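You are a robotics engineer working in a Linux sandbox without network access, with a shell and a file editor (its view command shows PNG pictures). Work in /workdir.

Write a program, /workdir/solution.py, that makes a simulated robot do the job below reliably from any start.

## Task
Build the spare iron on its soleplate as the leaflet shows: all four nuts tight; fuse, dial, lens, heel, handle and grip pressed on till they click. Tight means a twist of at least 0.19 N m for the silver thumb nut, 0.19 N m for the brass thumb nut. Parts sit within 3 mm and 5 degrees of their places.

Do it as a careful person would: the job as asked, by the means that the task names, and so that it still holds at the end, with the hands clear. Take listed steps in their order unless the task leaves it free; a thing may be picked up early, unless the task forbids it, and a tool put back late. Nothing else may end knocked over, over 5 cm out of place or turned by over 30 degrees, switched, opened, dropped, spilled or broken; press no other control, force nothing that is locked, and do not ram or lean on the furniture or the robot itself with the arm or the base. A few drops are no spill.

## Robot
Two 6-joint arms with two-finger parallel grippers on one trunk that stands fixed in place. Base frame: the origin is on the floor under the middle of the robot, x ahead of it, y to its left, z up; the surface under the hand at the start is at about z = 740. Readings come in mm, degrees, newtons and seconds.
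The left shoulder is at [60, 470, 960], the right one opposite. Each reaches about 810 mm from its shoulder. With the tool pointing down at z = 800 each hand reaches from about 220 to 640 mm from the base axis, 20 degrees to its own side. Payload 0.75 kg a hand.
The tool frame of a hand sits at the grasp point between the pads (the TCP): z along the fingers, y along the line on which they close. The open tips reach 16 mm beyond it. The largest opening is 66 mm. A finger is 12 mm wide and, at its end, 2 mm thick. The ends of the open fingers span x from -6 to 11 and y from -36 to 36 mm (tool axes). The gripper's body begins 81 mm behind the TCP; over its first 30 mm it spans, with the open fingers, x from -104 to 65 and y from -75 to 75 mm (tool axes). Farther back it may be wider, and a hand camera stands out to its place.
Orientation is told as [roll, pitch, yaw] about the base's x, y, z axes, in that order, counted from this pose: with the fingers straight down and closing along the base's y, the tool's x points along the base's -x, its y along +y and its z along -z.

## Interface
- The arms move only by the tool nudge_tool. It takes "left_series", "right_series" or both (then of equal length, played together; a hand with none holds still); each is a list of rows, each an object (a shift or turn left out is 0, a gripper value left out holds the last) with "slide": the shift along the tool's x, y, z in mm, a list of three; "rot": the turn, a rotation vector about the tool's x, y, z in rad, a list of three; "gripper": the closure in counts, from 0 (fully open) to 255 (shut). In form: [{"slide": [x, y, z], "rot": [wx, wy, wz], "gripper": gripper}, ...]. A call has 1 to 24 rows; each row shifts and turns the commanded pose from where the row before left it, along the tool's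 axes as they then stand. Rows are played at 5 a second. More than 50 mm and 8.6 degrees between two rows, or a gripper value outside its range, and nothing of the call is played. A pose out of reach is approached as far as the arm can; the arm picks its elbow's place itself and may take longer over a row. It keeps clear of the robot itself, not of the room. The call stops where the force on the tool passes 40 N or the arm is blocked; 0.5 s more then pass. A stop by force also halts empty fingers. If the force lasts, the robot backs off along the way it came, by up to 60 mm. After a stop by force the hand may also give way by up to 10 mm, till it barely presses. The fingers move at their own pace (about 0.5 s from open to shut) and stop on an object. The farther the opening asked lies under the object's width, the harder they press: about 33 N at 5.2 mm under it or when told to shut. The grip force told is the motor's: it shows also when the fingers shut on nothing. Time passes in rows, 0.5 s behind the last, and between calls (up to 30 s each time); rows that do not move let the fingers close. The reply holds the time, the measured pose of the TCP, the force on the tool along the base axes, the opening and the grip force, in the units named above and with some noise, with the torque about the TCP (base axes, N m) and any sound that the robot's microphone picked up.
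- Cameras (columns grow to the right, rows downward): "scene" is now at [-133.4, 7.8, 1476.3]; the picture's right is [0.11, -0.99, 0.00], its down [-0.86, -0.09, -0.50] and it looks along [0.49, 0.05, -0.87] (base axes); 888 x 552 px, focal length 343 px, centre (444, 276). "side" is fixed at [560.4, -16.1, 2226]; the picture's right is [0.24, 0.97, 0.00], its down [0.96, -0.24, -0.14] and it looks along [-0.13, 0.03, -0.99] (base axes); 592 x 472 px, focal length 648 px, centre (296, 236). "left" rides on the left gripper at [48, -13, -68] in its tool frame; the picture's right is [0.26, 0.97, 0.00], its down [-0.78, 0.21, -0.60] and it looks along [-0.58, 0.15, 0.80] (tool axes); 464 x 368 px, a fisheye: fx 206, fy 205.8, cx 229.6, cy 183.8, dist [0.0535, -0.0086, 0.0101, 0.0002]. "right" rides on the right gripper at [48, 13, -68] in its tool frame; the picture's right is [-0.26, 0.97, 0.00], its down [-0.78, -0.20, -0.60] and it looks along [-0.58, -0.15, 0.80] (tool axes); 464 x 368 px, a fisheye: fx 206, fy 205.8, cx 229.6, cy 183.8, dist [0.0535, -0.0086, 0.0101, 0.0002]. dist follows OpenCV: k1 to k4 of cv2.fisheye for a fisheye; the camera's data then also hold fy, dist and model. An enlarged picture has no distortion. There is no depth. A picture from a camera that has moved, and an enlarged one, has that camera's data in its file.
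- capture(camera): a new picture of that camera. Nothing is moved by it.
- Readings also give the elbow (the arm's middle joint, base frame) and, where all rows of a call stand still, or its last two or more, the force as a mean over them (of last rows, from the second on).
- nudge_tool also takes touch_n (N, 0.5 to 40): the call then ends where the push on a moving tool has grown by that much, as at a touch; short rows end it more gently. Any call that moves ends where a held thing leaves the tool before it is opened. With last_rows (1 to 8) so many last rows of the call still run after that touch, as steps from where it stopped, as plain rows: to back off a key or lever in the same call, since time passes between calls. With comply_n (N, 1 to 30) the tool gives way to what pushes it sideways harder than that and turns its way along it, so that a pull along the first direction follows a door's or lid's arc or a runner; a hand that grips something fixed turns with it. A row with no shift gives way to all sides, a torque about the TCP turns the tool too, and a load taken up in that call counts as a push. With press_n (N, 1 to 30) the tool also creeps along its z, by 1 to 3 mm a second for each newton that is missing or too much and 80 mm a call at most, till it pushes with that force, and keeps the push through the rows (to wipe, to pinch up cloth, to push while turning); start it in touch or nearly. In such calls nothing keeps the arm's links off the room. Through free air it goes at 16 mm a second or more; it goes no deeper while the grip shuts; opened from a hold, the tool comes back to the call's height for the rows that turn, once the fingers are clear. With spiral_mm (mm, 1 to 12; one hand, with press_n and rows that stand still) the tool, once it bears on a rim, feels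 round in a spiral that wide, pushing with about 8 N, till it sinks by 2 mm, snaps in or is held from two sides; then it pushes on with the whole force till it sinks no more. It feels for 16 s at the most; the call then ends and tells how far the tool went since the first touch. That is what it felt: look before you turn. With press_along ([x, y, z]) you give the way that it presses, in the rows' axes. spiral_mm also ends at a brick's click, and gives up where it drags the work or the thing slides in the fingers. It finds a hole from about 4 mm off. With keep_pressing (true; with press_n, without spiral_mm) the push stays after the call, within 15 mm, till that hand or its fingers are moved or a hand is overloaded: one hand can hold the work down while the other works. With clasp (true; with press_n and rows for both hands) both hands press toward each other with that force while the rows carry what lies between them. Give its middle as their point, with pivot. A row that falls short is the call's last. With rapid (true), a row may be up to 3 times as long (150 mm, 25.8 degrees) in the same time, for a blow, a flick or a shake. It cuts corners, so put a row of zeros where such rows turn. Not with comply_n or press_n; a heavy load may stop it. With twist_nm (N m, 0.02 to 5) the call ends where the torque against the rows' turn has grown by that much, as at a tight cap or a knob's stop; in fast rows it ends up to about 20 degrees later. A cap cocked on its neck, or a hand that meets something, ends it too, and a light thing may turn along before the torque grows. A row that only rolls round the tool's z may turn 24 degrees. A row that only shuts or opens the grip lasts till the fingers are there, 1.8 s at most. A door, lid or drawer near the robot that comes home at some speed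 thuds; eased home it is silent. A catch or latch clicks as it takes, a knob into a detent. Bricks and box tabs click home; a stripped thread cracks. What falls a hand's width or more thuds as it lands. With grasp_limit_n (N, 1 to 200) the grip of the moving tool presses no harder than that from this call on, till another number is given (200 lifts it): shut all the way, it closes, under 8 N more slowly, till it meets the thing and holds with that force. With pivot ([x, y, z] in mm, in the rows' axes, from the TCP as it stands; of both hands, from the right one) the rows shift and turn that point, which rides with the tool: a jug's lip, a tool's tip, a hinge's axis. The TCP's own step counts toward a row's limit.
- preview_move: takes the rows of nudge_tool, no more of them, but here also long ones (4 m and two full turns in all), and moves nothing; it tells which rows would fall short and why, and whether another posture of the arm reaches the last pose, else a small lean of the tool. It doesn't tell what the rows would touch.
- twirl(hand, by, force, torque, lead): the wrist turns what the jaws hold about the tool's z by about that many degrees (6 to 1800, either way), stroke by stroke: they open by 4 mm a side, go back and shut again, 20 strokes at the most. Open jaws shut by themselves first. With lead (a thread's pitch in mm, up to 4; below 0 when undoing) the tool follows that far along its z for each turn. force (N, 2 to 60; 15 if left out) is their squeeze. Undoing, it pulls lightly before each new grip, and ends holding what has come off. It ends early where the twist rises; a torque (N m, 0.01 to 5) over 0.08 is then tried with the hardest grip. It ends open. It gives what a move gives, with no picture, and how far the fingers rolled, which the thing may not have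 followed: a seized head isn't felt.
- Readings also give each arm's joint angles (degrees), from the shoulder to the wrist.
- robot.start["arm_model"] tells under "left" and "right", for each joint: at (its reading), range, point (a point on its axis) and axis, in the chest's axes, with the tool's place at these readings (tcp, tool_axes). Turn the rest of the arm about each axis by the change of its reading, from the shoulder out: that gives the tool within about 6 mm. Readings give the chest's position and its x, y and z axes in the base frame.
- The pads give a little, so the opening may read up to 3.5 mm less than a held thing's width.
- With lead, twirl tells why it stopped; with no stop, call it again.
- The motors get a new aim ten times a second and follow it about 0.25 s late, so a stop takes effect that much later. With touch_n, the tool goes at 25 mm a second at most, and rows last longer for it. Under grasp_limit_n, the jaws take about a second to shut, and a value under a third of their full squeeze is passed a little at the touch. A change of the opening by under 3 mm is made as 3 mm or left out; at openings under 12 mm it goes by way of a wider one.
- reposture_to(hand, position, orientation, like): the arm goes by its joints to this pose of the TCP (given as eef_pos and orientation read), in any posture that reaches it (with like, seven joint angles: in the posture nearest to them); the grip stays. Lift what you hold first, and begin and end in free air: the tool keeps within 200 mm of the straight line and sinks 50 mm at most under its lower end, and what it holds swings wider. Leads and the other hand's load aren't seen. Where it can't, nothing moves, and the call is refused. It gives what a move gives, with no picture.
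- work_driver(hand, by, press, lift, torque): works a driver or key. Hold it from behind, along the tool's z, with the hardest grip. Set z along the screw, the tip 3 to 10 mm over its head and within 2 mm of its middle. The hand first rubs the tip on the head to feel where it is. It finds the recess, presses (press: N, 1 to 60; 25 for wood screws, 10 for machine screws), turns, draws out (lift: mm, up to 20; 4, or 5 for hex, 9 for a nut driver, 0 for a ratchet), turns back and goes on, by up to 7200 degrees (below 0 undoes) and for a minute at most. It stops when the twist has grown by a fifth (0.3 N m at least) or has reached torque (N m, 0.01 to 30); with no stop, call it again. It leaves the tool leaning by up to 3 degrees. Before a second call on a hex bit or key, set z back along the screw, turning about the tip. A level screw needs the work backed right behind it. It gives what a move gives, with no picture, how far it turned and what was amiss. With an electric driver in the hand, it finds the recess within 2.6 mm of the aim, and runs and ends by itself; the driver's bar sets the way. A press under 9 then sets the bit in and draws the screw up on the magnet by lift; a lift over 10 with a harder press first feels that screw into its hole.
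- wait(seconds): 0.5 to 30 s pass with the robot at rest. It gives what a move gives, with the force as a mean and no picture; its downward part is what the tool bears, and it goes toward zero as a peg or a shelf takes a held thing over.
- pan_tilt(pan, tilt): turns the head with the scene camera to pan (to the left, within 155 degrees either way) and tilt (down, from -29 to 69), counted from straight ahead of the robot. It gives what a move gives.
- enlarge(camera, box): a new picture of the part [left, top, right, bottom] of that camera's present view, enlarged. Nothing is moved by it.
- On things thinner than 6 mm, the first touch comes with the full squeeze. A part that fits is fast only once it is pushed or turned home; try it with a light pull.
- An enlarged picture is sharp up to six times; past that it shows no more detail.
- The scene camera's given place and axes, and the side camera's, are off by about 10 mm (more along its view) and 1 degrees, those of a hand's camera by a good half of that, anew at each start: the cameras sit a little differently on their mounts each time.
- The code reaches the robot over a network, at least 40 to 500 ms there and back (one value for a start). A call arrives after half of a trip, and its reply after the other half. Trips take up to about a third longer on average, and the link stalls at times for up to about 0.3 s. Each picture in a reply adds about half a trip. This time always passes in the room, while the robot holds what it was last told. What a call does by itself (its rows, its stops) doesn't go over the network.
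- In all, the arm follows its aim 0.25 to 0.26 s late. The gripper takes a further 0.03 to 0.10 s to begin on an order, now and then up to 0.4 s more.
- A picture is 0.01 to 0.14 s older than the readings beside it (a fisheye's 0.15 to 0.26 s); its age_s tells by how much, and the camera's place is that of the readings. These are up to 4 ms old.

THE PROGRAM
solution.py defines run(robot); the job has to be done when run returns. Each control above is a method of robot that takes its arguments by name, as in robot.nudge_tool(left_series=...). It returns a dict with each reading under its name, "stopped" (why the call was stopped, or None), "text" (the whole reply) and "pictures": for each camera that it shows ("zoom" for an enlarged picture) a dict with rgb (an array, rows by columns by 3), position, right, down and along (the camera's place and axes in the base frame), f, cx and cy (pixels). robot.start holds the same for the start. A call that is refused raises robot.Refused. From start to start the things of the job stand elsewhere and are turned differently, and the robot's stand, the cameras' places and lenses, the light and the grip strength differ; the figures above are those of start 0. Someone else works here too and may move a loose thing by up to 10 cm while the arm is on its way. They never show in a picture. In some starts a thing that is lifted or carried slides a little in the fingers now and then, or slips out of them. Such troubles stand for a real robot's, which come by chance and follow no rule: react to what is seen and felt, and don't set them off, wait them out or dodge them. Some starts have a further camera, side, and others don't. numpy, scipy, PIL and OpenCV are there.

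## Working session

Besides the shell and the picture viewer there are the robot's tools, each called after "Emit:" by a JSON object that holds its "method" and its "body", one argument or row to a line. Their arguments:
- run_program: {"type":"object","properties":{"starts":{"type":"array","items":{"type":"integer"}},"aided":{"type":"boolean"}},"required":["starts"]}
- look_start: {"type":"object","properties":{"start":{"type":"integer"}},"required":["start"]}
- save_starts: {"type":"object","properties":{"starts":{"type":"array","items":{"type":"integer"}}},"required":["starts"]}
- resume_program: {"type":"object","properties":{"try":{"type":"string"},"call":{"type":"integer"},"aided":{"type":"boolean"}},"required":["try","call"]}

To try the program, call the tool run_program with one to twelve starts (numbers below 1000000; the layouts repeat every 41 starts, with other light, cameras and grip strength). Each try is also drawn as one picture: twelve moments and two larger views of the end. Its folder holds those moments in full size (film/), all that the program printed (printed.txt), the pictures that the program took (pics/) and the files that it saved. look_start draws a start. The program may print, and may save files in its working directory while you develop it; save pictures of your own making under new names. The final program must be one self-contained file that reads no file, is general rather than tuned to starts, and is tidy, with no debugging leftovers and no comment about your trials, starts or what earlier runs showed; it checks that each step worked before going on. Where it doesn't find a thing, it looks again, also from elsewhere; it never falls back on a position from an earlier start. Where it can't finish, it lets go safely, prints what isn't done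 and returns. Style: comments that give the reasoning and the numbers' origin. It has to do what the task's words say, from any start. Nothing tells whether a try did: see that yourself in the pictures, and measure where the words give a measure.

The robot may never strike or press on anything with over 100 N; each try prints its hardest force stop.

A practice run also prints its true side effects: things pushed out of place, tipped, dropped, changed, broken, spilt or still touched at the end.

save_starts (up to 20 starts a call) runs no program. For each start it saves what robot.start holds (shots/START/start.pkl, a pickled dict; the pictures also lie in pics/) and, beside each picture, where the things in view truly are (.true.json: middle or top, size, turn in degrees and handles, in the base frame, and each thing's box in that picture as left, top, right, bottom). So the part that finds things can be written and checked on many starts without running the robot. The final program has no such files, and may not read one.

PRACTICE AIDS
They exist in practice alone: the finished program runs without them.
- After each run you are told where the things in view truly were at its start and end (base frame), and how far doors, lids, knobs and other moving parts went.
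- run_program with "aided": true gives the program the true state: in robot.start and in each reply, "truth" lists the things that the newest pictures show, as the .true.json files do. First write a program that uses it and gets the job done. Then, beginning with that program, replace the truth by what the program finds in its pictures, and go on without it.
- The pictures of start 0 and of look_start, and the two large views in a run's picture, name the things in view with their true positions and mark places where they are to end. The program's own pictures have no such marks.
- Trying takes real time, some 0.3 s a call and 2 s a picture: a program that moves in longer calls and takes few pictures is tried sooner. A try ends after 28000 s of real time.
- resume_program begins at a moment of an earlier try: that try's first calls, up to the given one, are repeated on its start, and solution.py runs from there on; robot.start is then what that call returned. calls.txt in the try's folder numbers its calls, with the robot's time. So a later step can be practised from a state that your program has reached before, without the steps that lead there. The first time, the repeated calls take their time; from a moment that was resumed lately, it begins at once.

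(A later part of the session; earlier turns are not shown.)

```bash
cd /workdir && ls -la . src dev && wc -l src/*
```

```text
.:
total 140
drwxr-xr-x  8 agent agent  4096 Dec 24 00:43 .
drwxr-xr-x 22 root  root   4096 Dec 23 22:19 ..
-rw-r--r--  1 agent agent   413 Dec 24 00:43 build.py
drwxr-xr-x  2 agent agent  4096 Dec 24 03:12 dev
-rw-r--r--  1 agent agent   609 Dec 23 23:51 mont.py
drwxr-xr-x  2 agent agent  4096 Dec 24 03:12 pics
drwxr-xr-x 42 agent agent  4096 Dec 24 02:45 runs
drwxr-xr-x 42 agent agent  4096 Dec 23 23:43 shots
-rw-r--r--  1 agent agent 92143 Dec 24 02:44 solution.py
drwxr-xr-x  2 agent agent  4096 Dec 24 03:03 src
drwxr-xr-x  3 agent agent  4096 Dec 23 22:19 start0
-rw-r--r--  1 agent agent   268 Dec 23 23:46 truth.py

dev:
total 30444
drwxr-xr-x 2 agent agent     4096 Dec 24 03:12 .
drwxr-xr-x 8 agent agent     4096 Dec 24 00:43 ..
-rw-r--r-- 1 agent agent      757 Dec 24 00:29 a1.py
-rw-r--r-- 1 agent agent      958 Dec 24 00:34 a10.py
-rw-r--r-- 1 agent agent      724 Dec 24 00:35 a11.py
-rw-r--r-- 1 agent agent     1457 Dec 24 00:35 a12.py
-rw-r--r-- 1 agent agent     1305 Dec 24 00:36 a13.py
-rw-r--r-- 1 agent agent      700 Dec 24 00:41 a14.py
-rw-r--r-- 1 agent agent      583 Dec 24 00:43 a15.py
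-rw-r--r-- 1 agent agent      293 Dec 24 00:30 a2.py
-rw-r--r-- 1 agent agent     1326 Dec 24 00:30 a3.py
-rw-r--r-- 1 agent agent     2144 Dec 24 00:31 a4.py
-rw-r--r-- 1 agent agent     1029 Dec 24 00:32 a5.py
-rw-r--r-- 1 agent agent     1514 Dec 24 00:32 a6.py
-rw-r--r-- 1 agent agent      552 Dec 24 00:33 a7.py
-rw-r--r-- 1 agent agent     1398 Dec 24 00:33 a8.py
-rw-r--r-- 1 agent agent     2460 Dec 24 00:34 a9.py
-rw-r--r-- 1 agent agent     2337 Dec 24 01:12 b1.py
-rw-r--r-- 1 agent agent     1768 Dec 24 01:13 b2.py
-rw-r--r-- 1 agent agent     1652 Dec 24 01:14 b3.py
-rw-r--r-- 1 agent agent     6483 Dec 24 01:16 b4.py
-rw-r--r-- 1 agent agent     1507 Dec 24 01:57 b5.py
-rw-r--r-- 1 agent agent     1041 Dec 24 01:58 b6.py
-rw-r--r-- 1 agent agent      242 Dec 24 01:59 b7.py
-rw-r--r-- 1 agent agent     1399 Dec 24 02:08 b8.py
-rw-r--r-- 1 agent agent      532 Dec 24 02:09 b9.py
-rw-r--r-- 1 agent agent     1899 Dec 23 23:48 base0.py
-rw-r--r-- 1 agent agent     1234 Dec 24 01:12 benchP.pkl
-rw-r--r-- 1 agent agent      338 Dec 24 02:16 c1.py
-rw-r--r-- 1 agent agent      431 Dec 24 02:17 c2.py
-rw-r--r-- 1 agent agent     1191 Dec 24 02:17 c3.py
-rw-r--r-- 1 agent agent     1100 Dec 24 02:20 c4.py
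-rw-r--r-- 1 agent agent      709 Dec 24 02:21 c5.py
-rw-r--r-- 1 agent agent      457 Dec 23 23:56 cam005.pkl
-rw-r--r-- 1 agent agent     1563 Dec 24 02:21 ckpt.py
-rw-r--r-- 1 agent agent     1248 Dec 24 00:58 common.py
-rw-r--r-- 1 agent agent      397 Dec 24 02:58 d1.py
-rw-r--r-- 1 agent agent      742 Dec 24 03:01 d2.py
-rw-r--r-- 1 agent agent      381 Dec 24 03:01 d3.py
-rw-r--r-- 1 agent agent     2074 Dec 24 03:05 d4.py
-rw-r--r-- 1 agent agent     1783 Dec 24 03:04 d5.py
-rw-r--r-- 1 agent agent      839 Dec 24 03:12 d6.py
-rw-r--r-- 1 agent agent     3451 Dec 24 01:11 dv.py
-rw-r--r-- 1 agent agent     1547 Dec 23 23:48 e1.py
-rw-r--r-- 1 agent agent      854 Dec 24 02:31 e10.py
-rw-r--r-- 1 agent agent     1903 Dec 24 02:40 e11.py
-rw-r--r-- 1 agent agent     2570 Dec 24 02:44 e12.py
-rw-r--r-- 1 agent agent     1181 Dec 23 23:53 e2.py
-rw-r--r-- 1 agent agent     2972 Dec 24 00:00 e3.py
-rw-r--r-- 1 agent agent     2165 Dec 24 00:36 e4.py
-rw-r--r-- 1 agent agent     5074 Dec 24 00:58 e5.py
-rw-r--r-- 1 agent agent     1532 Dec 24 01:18 e6.py
-rw-r--r-- 1 agent agent     1284 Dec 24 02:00 e7.py
-rw-r--r-- 1 agent agent     1646 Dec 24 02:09 e8.py
-rw-r--r-- 1 agent agent     1634 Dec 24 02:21 e9.py
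-rw-r--r-- 1 agent agent      486 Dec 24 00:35 fingerP.pkl
-rw-r--r-- 1 agent agent      562 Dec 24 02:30 fits.py
-rw-r--r-- 1 agent agent 30826891 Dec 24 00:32 hand006.pkl
-rw-r--r-- 1 agent agent     1190 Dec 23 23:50 kin0.py
-rw-r--r-- 1 agent agent     2551 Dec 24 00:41 mf.py
-rw-r--r-- 1 agent agent     1251 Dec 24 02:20 note.py
-rw-r--r-- 1 agent agent    23587 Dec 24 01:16 parts.pkl
-rw-r--r-- 1 agent agent     1079 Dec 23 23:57 rough.py
-rw-r--r-- 1 agent agent      580 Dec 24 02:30 sp.py
-rw-r--r-- 1 agent agent     3436 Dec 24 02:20 start0_parts.pkl
-rw-r--r-- 1 agent agent     1016 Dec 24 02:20 stub.py
-rw-r--r-- 1 agent agent     3854 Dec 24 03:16 sv_0.pkl
-rw-r--r-- 1 agent agent     3854 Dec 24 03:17 sv_10.pkl
-rw-r--r-- 1 agent agent     3683 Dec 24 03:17 sv_11.pkl
-rw-r--r-- 1 agent agent     3854 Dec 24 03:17 sv_20.pkl
-rw-r--r-- 1 agent agent     3854 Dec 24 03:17 sv_24.pkl
-rw-r--r-- 1 agent agent     3854 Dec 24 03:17 sv_30.pkl
-rw-r--r-- 1 agent agent     3854 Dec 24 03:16 sv_33.pkl
-rw-r--r-- 1 agent agent     3854 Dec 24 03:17 sv_37.pkl
-rw-r--r-- 1 agent agent     3854 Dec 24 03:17 sv_39.pkl
-rw-r--r-- 1 agent agent     3854 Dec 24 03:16 sv_7.pkl
-rw-r--r-- 1 agent agent     3854 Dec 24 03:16 sv_8.pkl
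-rw-r--r-- 1 agent agent     3854 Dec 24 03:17 sv_9.pkl

src:
total 124
drwxr-xr-x 2 agent agent  4096 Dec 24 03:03 .
drwxr-xr-x 8 agent agent  4096 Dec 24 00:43 ..
-rw-r--r-- 1 agent agent  7367 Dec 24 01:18 10_geom.py
-rw-r--r-- 1 agent agent  3817 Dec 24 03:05 20_models.py
-rw-r--r-- 1 agent agent  4123 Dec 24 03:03 25_parts.py
-rw-r--r-- 1 agent agent 17393 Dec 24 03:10 30_vision.py
-rw-r--r-- 1 agent agent 21962 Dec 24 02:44 40_arm.py
-rw-r--r-- 1 agent agent  5918 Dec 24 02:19 50_room.py
-rw-r--r-- 1 agent agent 11293 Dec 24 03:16 55_grasps.py
-rw-r--r-- 1 agent agent 16088 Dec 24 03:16 60_survey.py
-rw-r--r-- 1 agent agent 14066 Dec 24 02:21 70_task.py
   213 src/10_geom.py
    70 src/20_models.py
    61 src/25_parts.py
   318 src/30_vision.py
   407 src/40_arm.py
   115 src/50_room.py
   193 src/55_grasps.py
   272 src/60_survey.py
   260 src/70_task.py
  1909 total
```

```bash
cd /workdir && cat src/10_geom.py src/20_models.py src/25_parts.py
```

```text
"""Builds the spare iron on its soleplate, step by step as the leaflet shows.

Lengths are in mm, angles in radians unless a name or comment says degrees. A pose is a 4 x 4 matrix.
"""
import itertools
import math

import cv2
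import numpy as np
from scipy.spatial.transform import Rotation

cv2.setNumThreads(1)
rad = math.radians
UP = np.array([0.0, 0.0, 1.0])


# ---------------------------------------------------------------------------------------------------------------------
# Poses and meshes
# ---------------------------------------------------------------------------------------------------------------------

def unit(v):
    v = np.asarray(v, float)
    return v / np.maximum(np.linalg.norm(v, axis=-1, keepdims=True), 1e-12)


def pose(rotation=None, at=(0, 0, 0)):
    T = np.eye(4)
    if rotation is not None:
        T[:3, :3] = rotation
    T[:3, 3] = at
    return T


def shift(x, y=None, z=None):
    return pose(at=x if y is None else (x, y, z))


def rotation_of(vector):
    return cv2.Rodrigues(np.asarray(vector, float))[0]


def vector_of(rotation):
    return Rotation.from_matrix(rotation[:3, :3]).as_rotvec()


def turn(vector, about=(0, 0, 0)):
    """The turn by a rotation vector about a point."""
    R = rotation_of(vector)
    return pose(R, about - R @ about)


def rot_x(a):
    return turn((a, 0, 0))


def rot_y(a):
    return turn((0, a, 0))


def rot_z(a):
    return turn((0, 0, a))


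def inv(T):
    return pose(T[:3, :3].T, -T[:3, :3].T @ T[:3, 3])


def apply(T, points):
    return np.asarray(points, float) @ T[:3, :3].T + T[:3, 3]


def six(T):
    """A small pose as its shift and rotation vector."""
    return np.concatenate([T[:3, 3], vector_of(T)])


def from_six(x):
    return pose(rotation_of(x[3:]), x[:3])


def lever(offset):
    """Carries a small (shift, turn) from one point of a rigid body to another, offset from it."""
    A = np.eye(6)
    A[:3, 3:] = np.cross(np.eye(3), offset).T
    return A


def angle_between(a, b):
    return math.acos(float(np.clip(unit(a) @ unit(b), -1, 1)))


def wrap(a):
    return (a + math.pi) % (2 * math.pi) - math.pi


def blend(A, B, t):
    """The pose a fraction t of the way from A to B."""
    return pose(A[:3, :3] @ rotation_of(t * vector_of(A[:3, :3].T @ B[:3, :3])), A[:3, 3] + t * (B[:3, 3] - A[:3, 3]))


class Shape:
    """A mesh. Each edge knows the normals of its two faces, so that outlines and creases can be told in any view."""

    def __init__(self, triangles, ends, normals, sharp, paints=None):
        self.triangles, self.ends, self.normals, self.sharp = triangles, ends, normals, sharp
        self.paints = np.zeros((len(ends), 5)) if paints is None else paints
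        self.points = np.unique(ends.reshape(-1, 3).round(3), axis=0)
        self.middle = (self.points.min(0) + self.points.max(0)) / 2
        self.radius = np.linalg.norm(self.points - self.middle, axis=1).max()
        self.clouds = {}

    def __add__(self, other):
        return Shape(*(np.concatenate([getattr(self, k), getattr(other, k)])
                       for k in ("triangles", "ends", "normals", "sharp", "paints")))

    def moved(self, T):
        return Shape(apply(T, self.triangles), apply(T, self.ends), self.normals @ T[:3, :3].T, self.sharp, self.paints)

    def cloud(self, spacing):
        """Points all over the surface, about that far apart."""
        if spacing not in self.clouds:
            points = [self.points]
            for a, b, c in self.triangles:
                n, m = (math.ceil(length / spacing * 1.5) + 1 for length in (
                    max(np.linalg.norm(b - a), np.linalg.norm(c - a)), np.linalg.norm(c - b)))
                points.append((a + np.linspace(0, 1, n)[:, None, None] * (np.linspace(b, c, m) - a)).reshape(-1, 3))
            points = np.vstack(points)
            cells = np.rint(points / spacing).astype(np.int64) @ [1 << 40, 1 << 20, 1]
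            self.clouds[spacing] = points[np.unique(cells, return_index=True)[1]].astype(np.float32)
        return self.clouds[spacing]

    def painted(self, paint):
        return Shape(self.triangles, self.ends, self.normals, self.sharp, np.tile(paint, (len(self.ends), 1)))


def loft(*rings, tube=False, crease=35):
    """A solid skinned over rings of points (anticlockwise, from the bottom up). A tube's last ring joins its first."""
    rings = np.array(rings, float)
    count, n = rings.shape[:2]
    points = rings.reshape(-1, 3)
    faces = [[k * n + i, k * n + (i + 1) % n, (k + 1) % count * n + (i + 1) % n, (k + 1) % count * n + i]
             for k in range(count if tube else count - 1) for i in range(n)]
    if not tube:
        faces += [list(range(n))[::-1], list(range((count - 1) * n, count * n))]
    triangles, sides = [], {}
    for face in faces:
        fan = np.array([[face[0], b, c] for b, c in zip(face[1:], face[2:])])
        corners = points[fan]
        normal = unit(np.cross(corners[:, 1] - corners[:, 0], corners[:, 2] - corners[:, 0]).sum(0))
        triangles.append(corners)
        for a, b in zip(face, face[1:] + face[:1]):
            sides.setdefault((min(a, b), max(a, b)), []).append(normal)
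    normals = np.array(list(sides.values()))
    sharp = (normals[:, 0] * normals[:, 1]).sum(1) < math.cos(rad(crease))
    return Shape(np.concatenate(triangles), points[np.array(list(sides))], normals, sharp)


def ring(outline, z):
    outline = np.asarray(outline, float)
    return np.column_stack([outline, np.broadcast_to(z, len(outline))])


def circle(r, x=0.0, y=0.0, n=24):
    a = np.arange(n) * 2 * math.pi / n
    r = r * (1 + 3.3 / n ** 2)  # puts the polygon's mean radius, not its corners, on the circle
    return np.column_stack([x + r * np.cos(a), y + r * np.sin(a)])


def rectangle(x0, x1, y0, y1):
    return np.array([[x0, y0], [x1, y0], [x1, y1], [x0, y1]], float)


def mirrored(half):
    """A whole outline from its (x, half width) pairs."""
    return np.vstack([np.multiply(half, (1, -1)), np.array(half, float)[::-1]])


def hull(rear, tip, half_widths, n=15):
    """The iron's boat-shaped outline, through half widths at even steps from its rear to its tip."""
    t = np.linspace(0, 1, n)
    x = rear + (tip - rear) * t
    w = np.polyval(np.polyfit(np.linspace(0, 1, len(half_widths)), half_widths, len(half_widths) - 1), t)
    return mirrored(np.column_stack([x, w]))


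def prism(outline, z0, z1):
    return loft(ring(outline, z0), ring(outline, z1))


def box(x0, x1, y0, y1, z0, z1):
    return prism(rectangle(x0, x1, y0, y1), z0, z1)


def lathe(profile, x=0.0, y=0.0, n=24, **kind):
    """A solid of revolution from (radius, height) pairs."""
    return loft(*(ring(circle(r, x, y, n), z) for r, z in profile), **kind)


def peg(r, z0, z1, x=0.0, y=0.0, chamfer=0.9):
    return lathe([(r, z0), (r, z1 - 1.8 * chamfer), (r - chamfer, z1)], x, y, 10)


def mark(outline, z, facing=1):
    """A line drawn on a level face, such as the rim of a hole."""
    points = ring(outline, z)
    ends = np.stack([points, np.roll(points, -1, 0)], 1)
    return Shape(np.zeros((0, 3, 3)), ends, np.broadcast_to(UP * facing, ends.shape), np.ones(len(ends), bool))


def rims(r, z, *places, facing=1):
    """The rims of round holes or spots at (x, y) places."""
    first, *others = (mark(circle(r, x, y, 16 if r > 1.5 else 8), z, facing) for x, y in places)
    return sum(others, first)


# ---------------------------------------------------------------------------------------------------------------------
# The bench, the parts and the hand. Sizes were measured by fitting these shapes to enlarged pictures.
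# ---------------------------------------------------------------------------------------------------------------------

# A paint is its chroma (see chroma()), how far that may stray, and its darkest and brightest grey level.
BLACK = (0.0, 0.0, 0.15, 0, 75)
STEEL = (0.0, 0.0, 0.07, 25, 255)
WOOD = (0.18, -0.28, 0.07, 35, 255)
SLATE = (-0.085, 0.125, 0.05, 20, 170)
GRAPHITE = (-0.03, 0.06, 0.07, 0, 130)
CHARCOAL = (-0.01, 0.08, 0.12, 0, 90)
WHITE = (0.0, 0.0, 0.13, 35, 255)
SILVER = (-0.01, 0.02, 0.13, 30, 255)
CREAM = (0.055, -0.135, 0.1, 35, 255)
BROWN = (0.45, -0.4, 0.13, 20, 255)
BRASS = (0.33, -0.72, 0.2, 25, 255)
ORANGE = (0.9, -0.55, 0.25, 25, 255)
RED = (1.5, -0.05, 0.35, 15, 255)
BLUE = (-0.3, 0.85, 0.3, 10, 255)
TEAL = (-1.05, 0.03, 0.35, 10, 255)

# The bench's axes: the origin lies on the table under the jig's middle, x points to the iron's nose, z up.
TABLE_Z = 740.0
BOARD_TOP, SOLE_TOP = 8.0, 25.8
STUDS = (-50.0, 30.0)
STUD_TOP = 84.2
STUD = [(3.9, SOLE_TOP), (3.9, 48.8), (2.85, 50.3), (2.85, 82.7), (1.75, STUD_TOP)]
PIN = [(2.35, SOLE_TOP), (2.35, 33.2), (1.35, 35.2)]
# The boards' and the jig's edges are rounded, and seem to lie 0.4 mm inside them.
JIG = (prism(rectangle(-128.5, 126.8, -79.55, 79.55), 0.7, 13.5).painted(SLATE)
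       + prism(hull(-112.9, 120.8, (59.3, 64.3, 59.15, 39.55, 1.3)), 13.5, 19.1).painted(GRAPHITE))
SOLE = (prism(hull(-99.9, 98.1, (47.3, 51.25, 47.25, 31.7, 1.3)), 19.1, 19.8)
        + prism(hull(-94.3, 88.5, (41.8, 45.55, 41.85, 27.75, 0.7)), 19.8, SOLE_TOP)
        + lathe(STUD, STUDS[0], 0, 12) + lathe(STUD, STUDS[1], 0, 12)
        + lathe(PIN, -82, -18, 8) + lathe(PIN, -82, 18, 8)).painted(STEEL)
BOARDS = (box(-455.4, -156.1, -184.9, 144.8, 0.7, 7.65).painted(WOOD), box(154.3, 453.6, -184.9, 144.8, 0.7, 7.65).painted(WOOD))
BENCH = JIG + SOLE + BOARDS[0] + BOARDS[1]
# What stands on the boards: rails for the grip and the plates, and the heel's post; pegs for the spacers and the heel.
RAILS = [box(x - 4, x + 4, y - half, y + half, 8, 16) for x in (-390.7, -325.3)
         for y, half in ((-155.5, 16), (-78.5, 23.5), (9, 23.5), (96, 23.5))]
RACKS = sum(RAILS[1:], RAILS[0]).painted(WOOD), box(403.5, 429.5, 72, 107, 8, 56.2).painted(WOOD)
HEEL_POST = np.array([419.2, 89.4, 56.2])
PEGS = peg(2.7, 8, 16, -250.5, -35) + peg(2.7, 8, 16, -190.5, -35), peg(3.5, 56.2, 63, *HEEL_POST[:2])
TABLE = (-600, 600, -232, 313)
# Behind the table's free part stand trays of cloths, and between them an A3 leaflet leans back by 30 degrees.
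TRAYS = box(-700, 700, 313, 345, 0, 70) + box(-700, 700, 345, 480, 0, 150)
LEAFLET = (box(-210, 210, 0, 297, -3, 0) + mark(rectangle(-202, 202, 9, 262), 0)).moved(shift(0, 0, 2) @ rot_x(rad(60))).painted(WHITE)

TIP = np.array([3.5, 0.0, 16.0])  # the middle of the fingertips' edges, in the tool's axes
OPEN = 66.0


def finger(way):
    """The finger on one side of the shut hand: a tapered blade, the roll on the camera's side and the slide's block."""
    def span(inner, outer):
        return sorted((way * inner, way * outer))

    blade = loft(*(ring(rectangle(-1.7 - 0.355 * back, 8.4 + 0.19 * back, *span(0.1 * back, thick)), TIP[2] - back)
                   for back, thick in ((71.7, 25), (51, 22.7), (26, 12), (0, 1.1))), crease=60)
    roll = prism(circle(9.6, 16.8, 50.1, 16), *span(6.3, 25)).moved(rot_x(rad(-90)))
    return (blade + roll + prism(rectangle(-18.7, 18.7, *span(6.8, 25)), -76, -55.7)).painted(BLACK)


FINGERS = finger(1), finger(-1)


def fingers(width):
    return FINGERS[0].moved(shift(0, width / 2, 0)) + FINGERS[1].moved(shift(0, -width / 2, 0))


def boat(rear, tip, half_width):
    return hull(rear, tip, np.array([0.922, 1, 0.921, 0.615, 0.02]) * half_width)


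def plate(thickness):
    holes = (STUDS[0], 0), (STUDS[1], 0)
    return (prism(hull(-67, 69.8, (27.9, 28.3, 27.2, 20.3, 1.2)), 0, thickness)
            + rims(4.6, thickness, *holes) + rims(4.6, 0, *holes, facing=-1))


def bored(radius, height, bore):
    return lathe([(radius, 0), (radius, height)]) + rims(bore, height, (0, 0)) + rims(bore, 0, (0, 0), facing=-1)


def bar(inset=0.0):
    """The outline that the handle and the grip share."""
    nose = [(49.3 - inset - (16.2 - inset) * (1 - math.sin(a)), (16.2 - inset) * math.cos(a))
            for a in np.radians([0, 23, 46, 69, 88])]
    return mirrored([(-103.1 + inset, 11 - inset), (-101.1 + inset, 15 - inset), (-96.1 + inset, 17 - inset),
                     (-60, 17.35 - inset), (-23, 15.35 - inset), (10, 16.3 - inset), *nose])


POCKET = rectangle(-26.5, 6.5, -19.3, 19.3), rectangle(-23.5, 3.5, -16.6, 16.6)
RIDGE = hull(-99.7, 82.9, (25, 26, 25.8, 24.1, 17.2, 0.5))
LEG = [(18.7, 0), (18.2, 13), (16.2, 20), (14.5, 28), (15.5, 42.6)]
SHAPES = {
    "element": plate(4).painted(BROWN),
    "insulator": plate(4).painted(WHITE),
    "pressure plate": (plate(8) + loft(ring(POCKET[0], 8), ring(POCKET[0], 13.6), ring(POCKET[1], 13.6),
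                                       ring(POCKET[1], 8), tube=True)).painted(CHARCOAL),
    "silver nut": bored(12.35, 11, 4.3).painted(SILVER),
    "terminal block": ((box(-9, 9, -24, 24, 0, 14) + rims(3, 14, (0, -18), (0, 18))
                        + rims(3, 0, (0, -18), (0, 18), facing=-1)).painted(WHITE)
                       + (peg(2, 14, 19.7, 0, -6, 0.8) + peg(2, 14, 19.7, 0, 6, 0.8)
                          + rims(2.8, 9.4, (-7, -9), (-7, 0), (-7, 9)).moved(rot_y(rad(90)))).painted(BRASS)),
    "thermostat": (box(-12.8, 12.8, -15.9, 15.9, 0, 15.8).painted(BLUE) + prism(circle(5.4, n=12), 15.8, 18).painted(SILVER)
                   + peg(3, 18, 41).painted(BRASS)),
    "spacer": bored(8, 17, 3.5).painted(WHITE),
    "fuse": (box(-6.85, 6.85, -11.85, 11.85, 0.1, 13.9) + rims(2.5, 0, (0, -6), (0, 6), facing=-1)).painted(RED),
    "skirt": loft(ring(boat(-101.5, 100, 52.2), 0), ring(boat(-101.1, 100.3, 51.7), 12.5), ring(boat(-99.7, 95.9, 50.45), 25),
                  ring(boat(-95.7, 89.1, 46.45), 25), ring(boat(-95.4, 89.8, 46.6), 0), tube=True).painted(TEAL),
    "hood": (loft(ring(boat(-100.7, 95.7, 50), 0), ring(boat(-100, 90.4, 45.2), 8), ring(boat(-99.8, 87, 37), 12.4),
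                  ring(boat(-99.6, 82.8, 26), 13.2), crease=50) + prism(RIDGE, 13.2, 29)
             + rims(3.55, 29, (STUDS[0], 0), (STUDS[1], 0)) + rims(4.65, 29, (-10, 0))
             + peg(4, 29, 38, -85.1) + peg(2.5, 29, 35.5, 62.3)).painted(CREAM),
    "brass nut": bored(12.35, 11, 3.3).painted(BRASS),
    "heel": (prism(mirrored([(-47.5, 45.1), (-35.2, 46.7), (15.5, 27.3), (43.3, 20.8), (49.6, 14.7)]), 20, 26.6)
             .moved(rot_y(rad(-90))) + box(-20, 11, -18, 18, 0, 9) + rims(4.5, 9, (0, 0))
             + rims(4.5, 0, (0, 0), facing=-1)).painted(TEAL),
    "lens": (lathe([(7, 0), (7, 8), (5.6, 11.9), (3.2, 13)], n=20, crease=50) + rims(3, 0, (0, 0), facing=-1)).painted(ORANGE),
    "dial": (lathe([(19.7, 0), (19.7, 12)], n=32) + rims(2, 12, (10.8, 0)) + rims(3.4, 0, (0, 0), facing=-1)
             + rims(1.1, 12, (0, -10.8), (-9.4, 0), (-12.2, 0), (-2.9, 10.8), (0, 10.8), (2.9, 10.8))).painted(CREAM),
    "handle": (prism(bar(), 42.6, 50.2) + lathe(LEG, STUDS[0], 0, 16, crease=50) + lathe(LEG, STUDS[1], 0, 16, crease=50)
               + peg(2.9, 50.2, 55.4, -66.1) + peg(2.9, 50.2, 55.4, 18.9)).painted(CREAM),
    "grip": loft(ring(bar(-0.15), 0), ring(bar(0.1), 5.2), ring(bar(3.9), 10), ring(bar(10), 12), crease=55).painted(TEAL),
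}
# Dark spots (x, y, z, radius) on the top or, at z = 0, the bottom, by which to tell poses whose outlines are alike.
SPOTS = {"fuse": [(0, -6, 0, 2.5), (0, 6, 0, 2.5)], "lens": [(0, 0, 0, 3)],
         "dial": [(x, y, 12, 1.1) for x, y in ((0, -10.8), (-9.4, 0), (-12.2, 0), (-2.9, 10.8), (0, 10.8), (2.9, 10.8))]}
```

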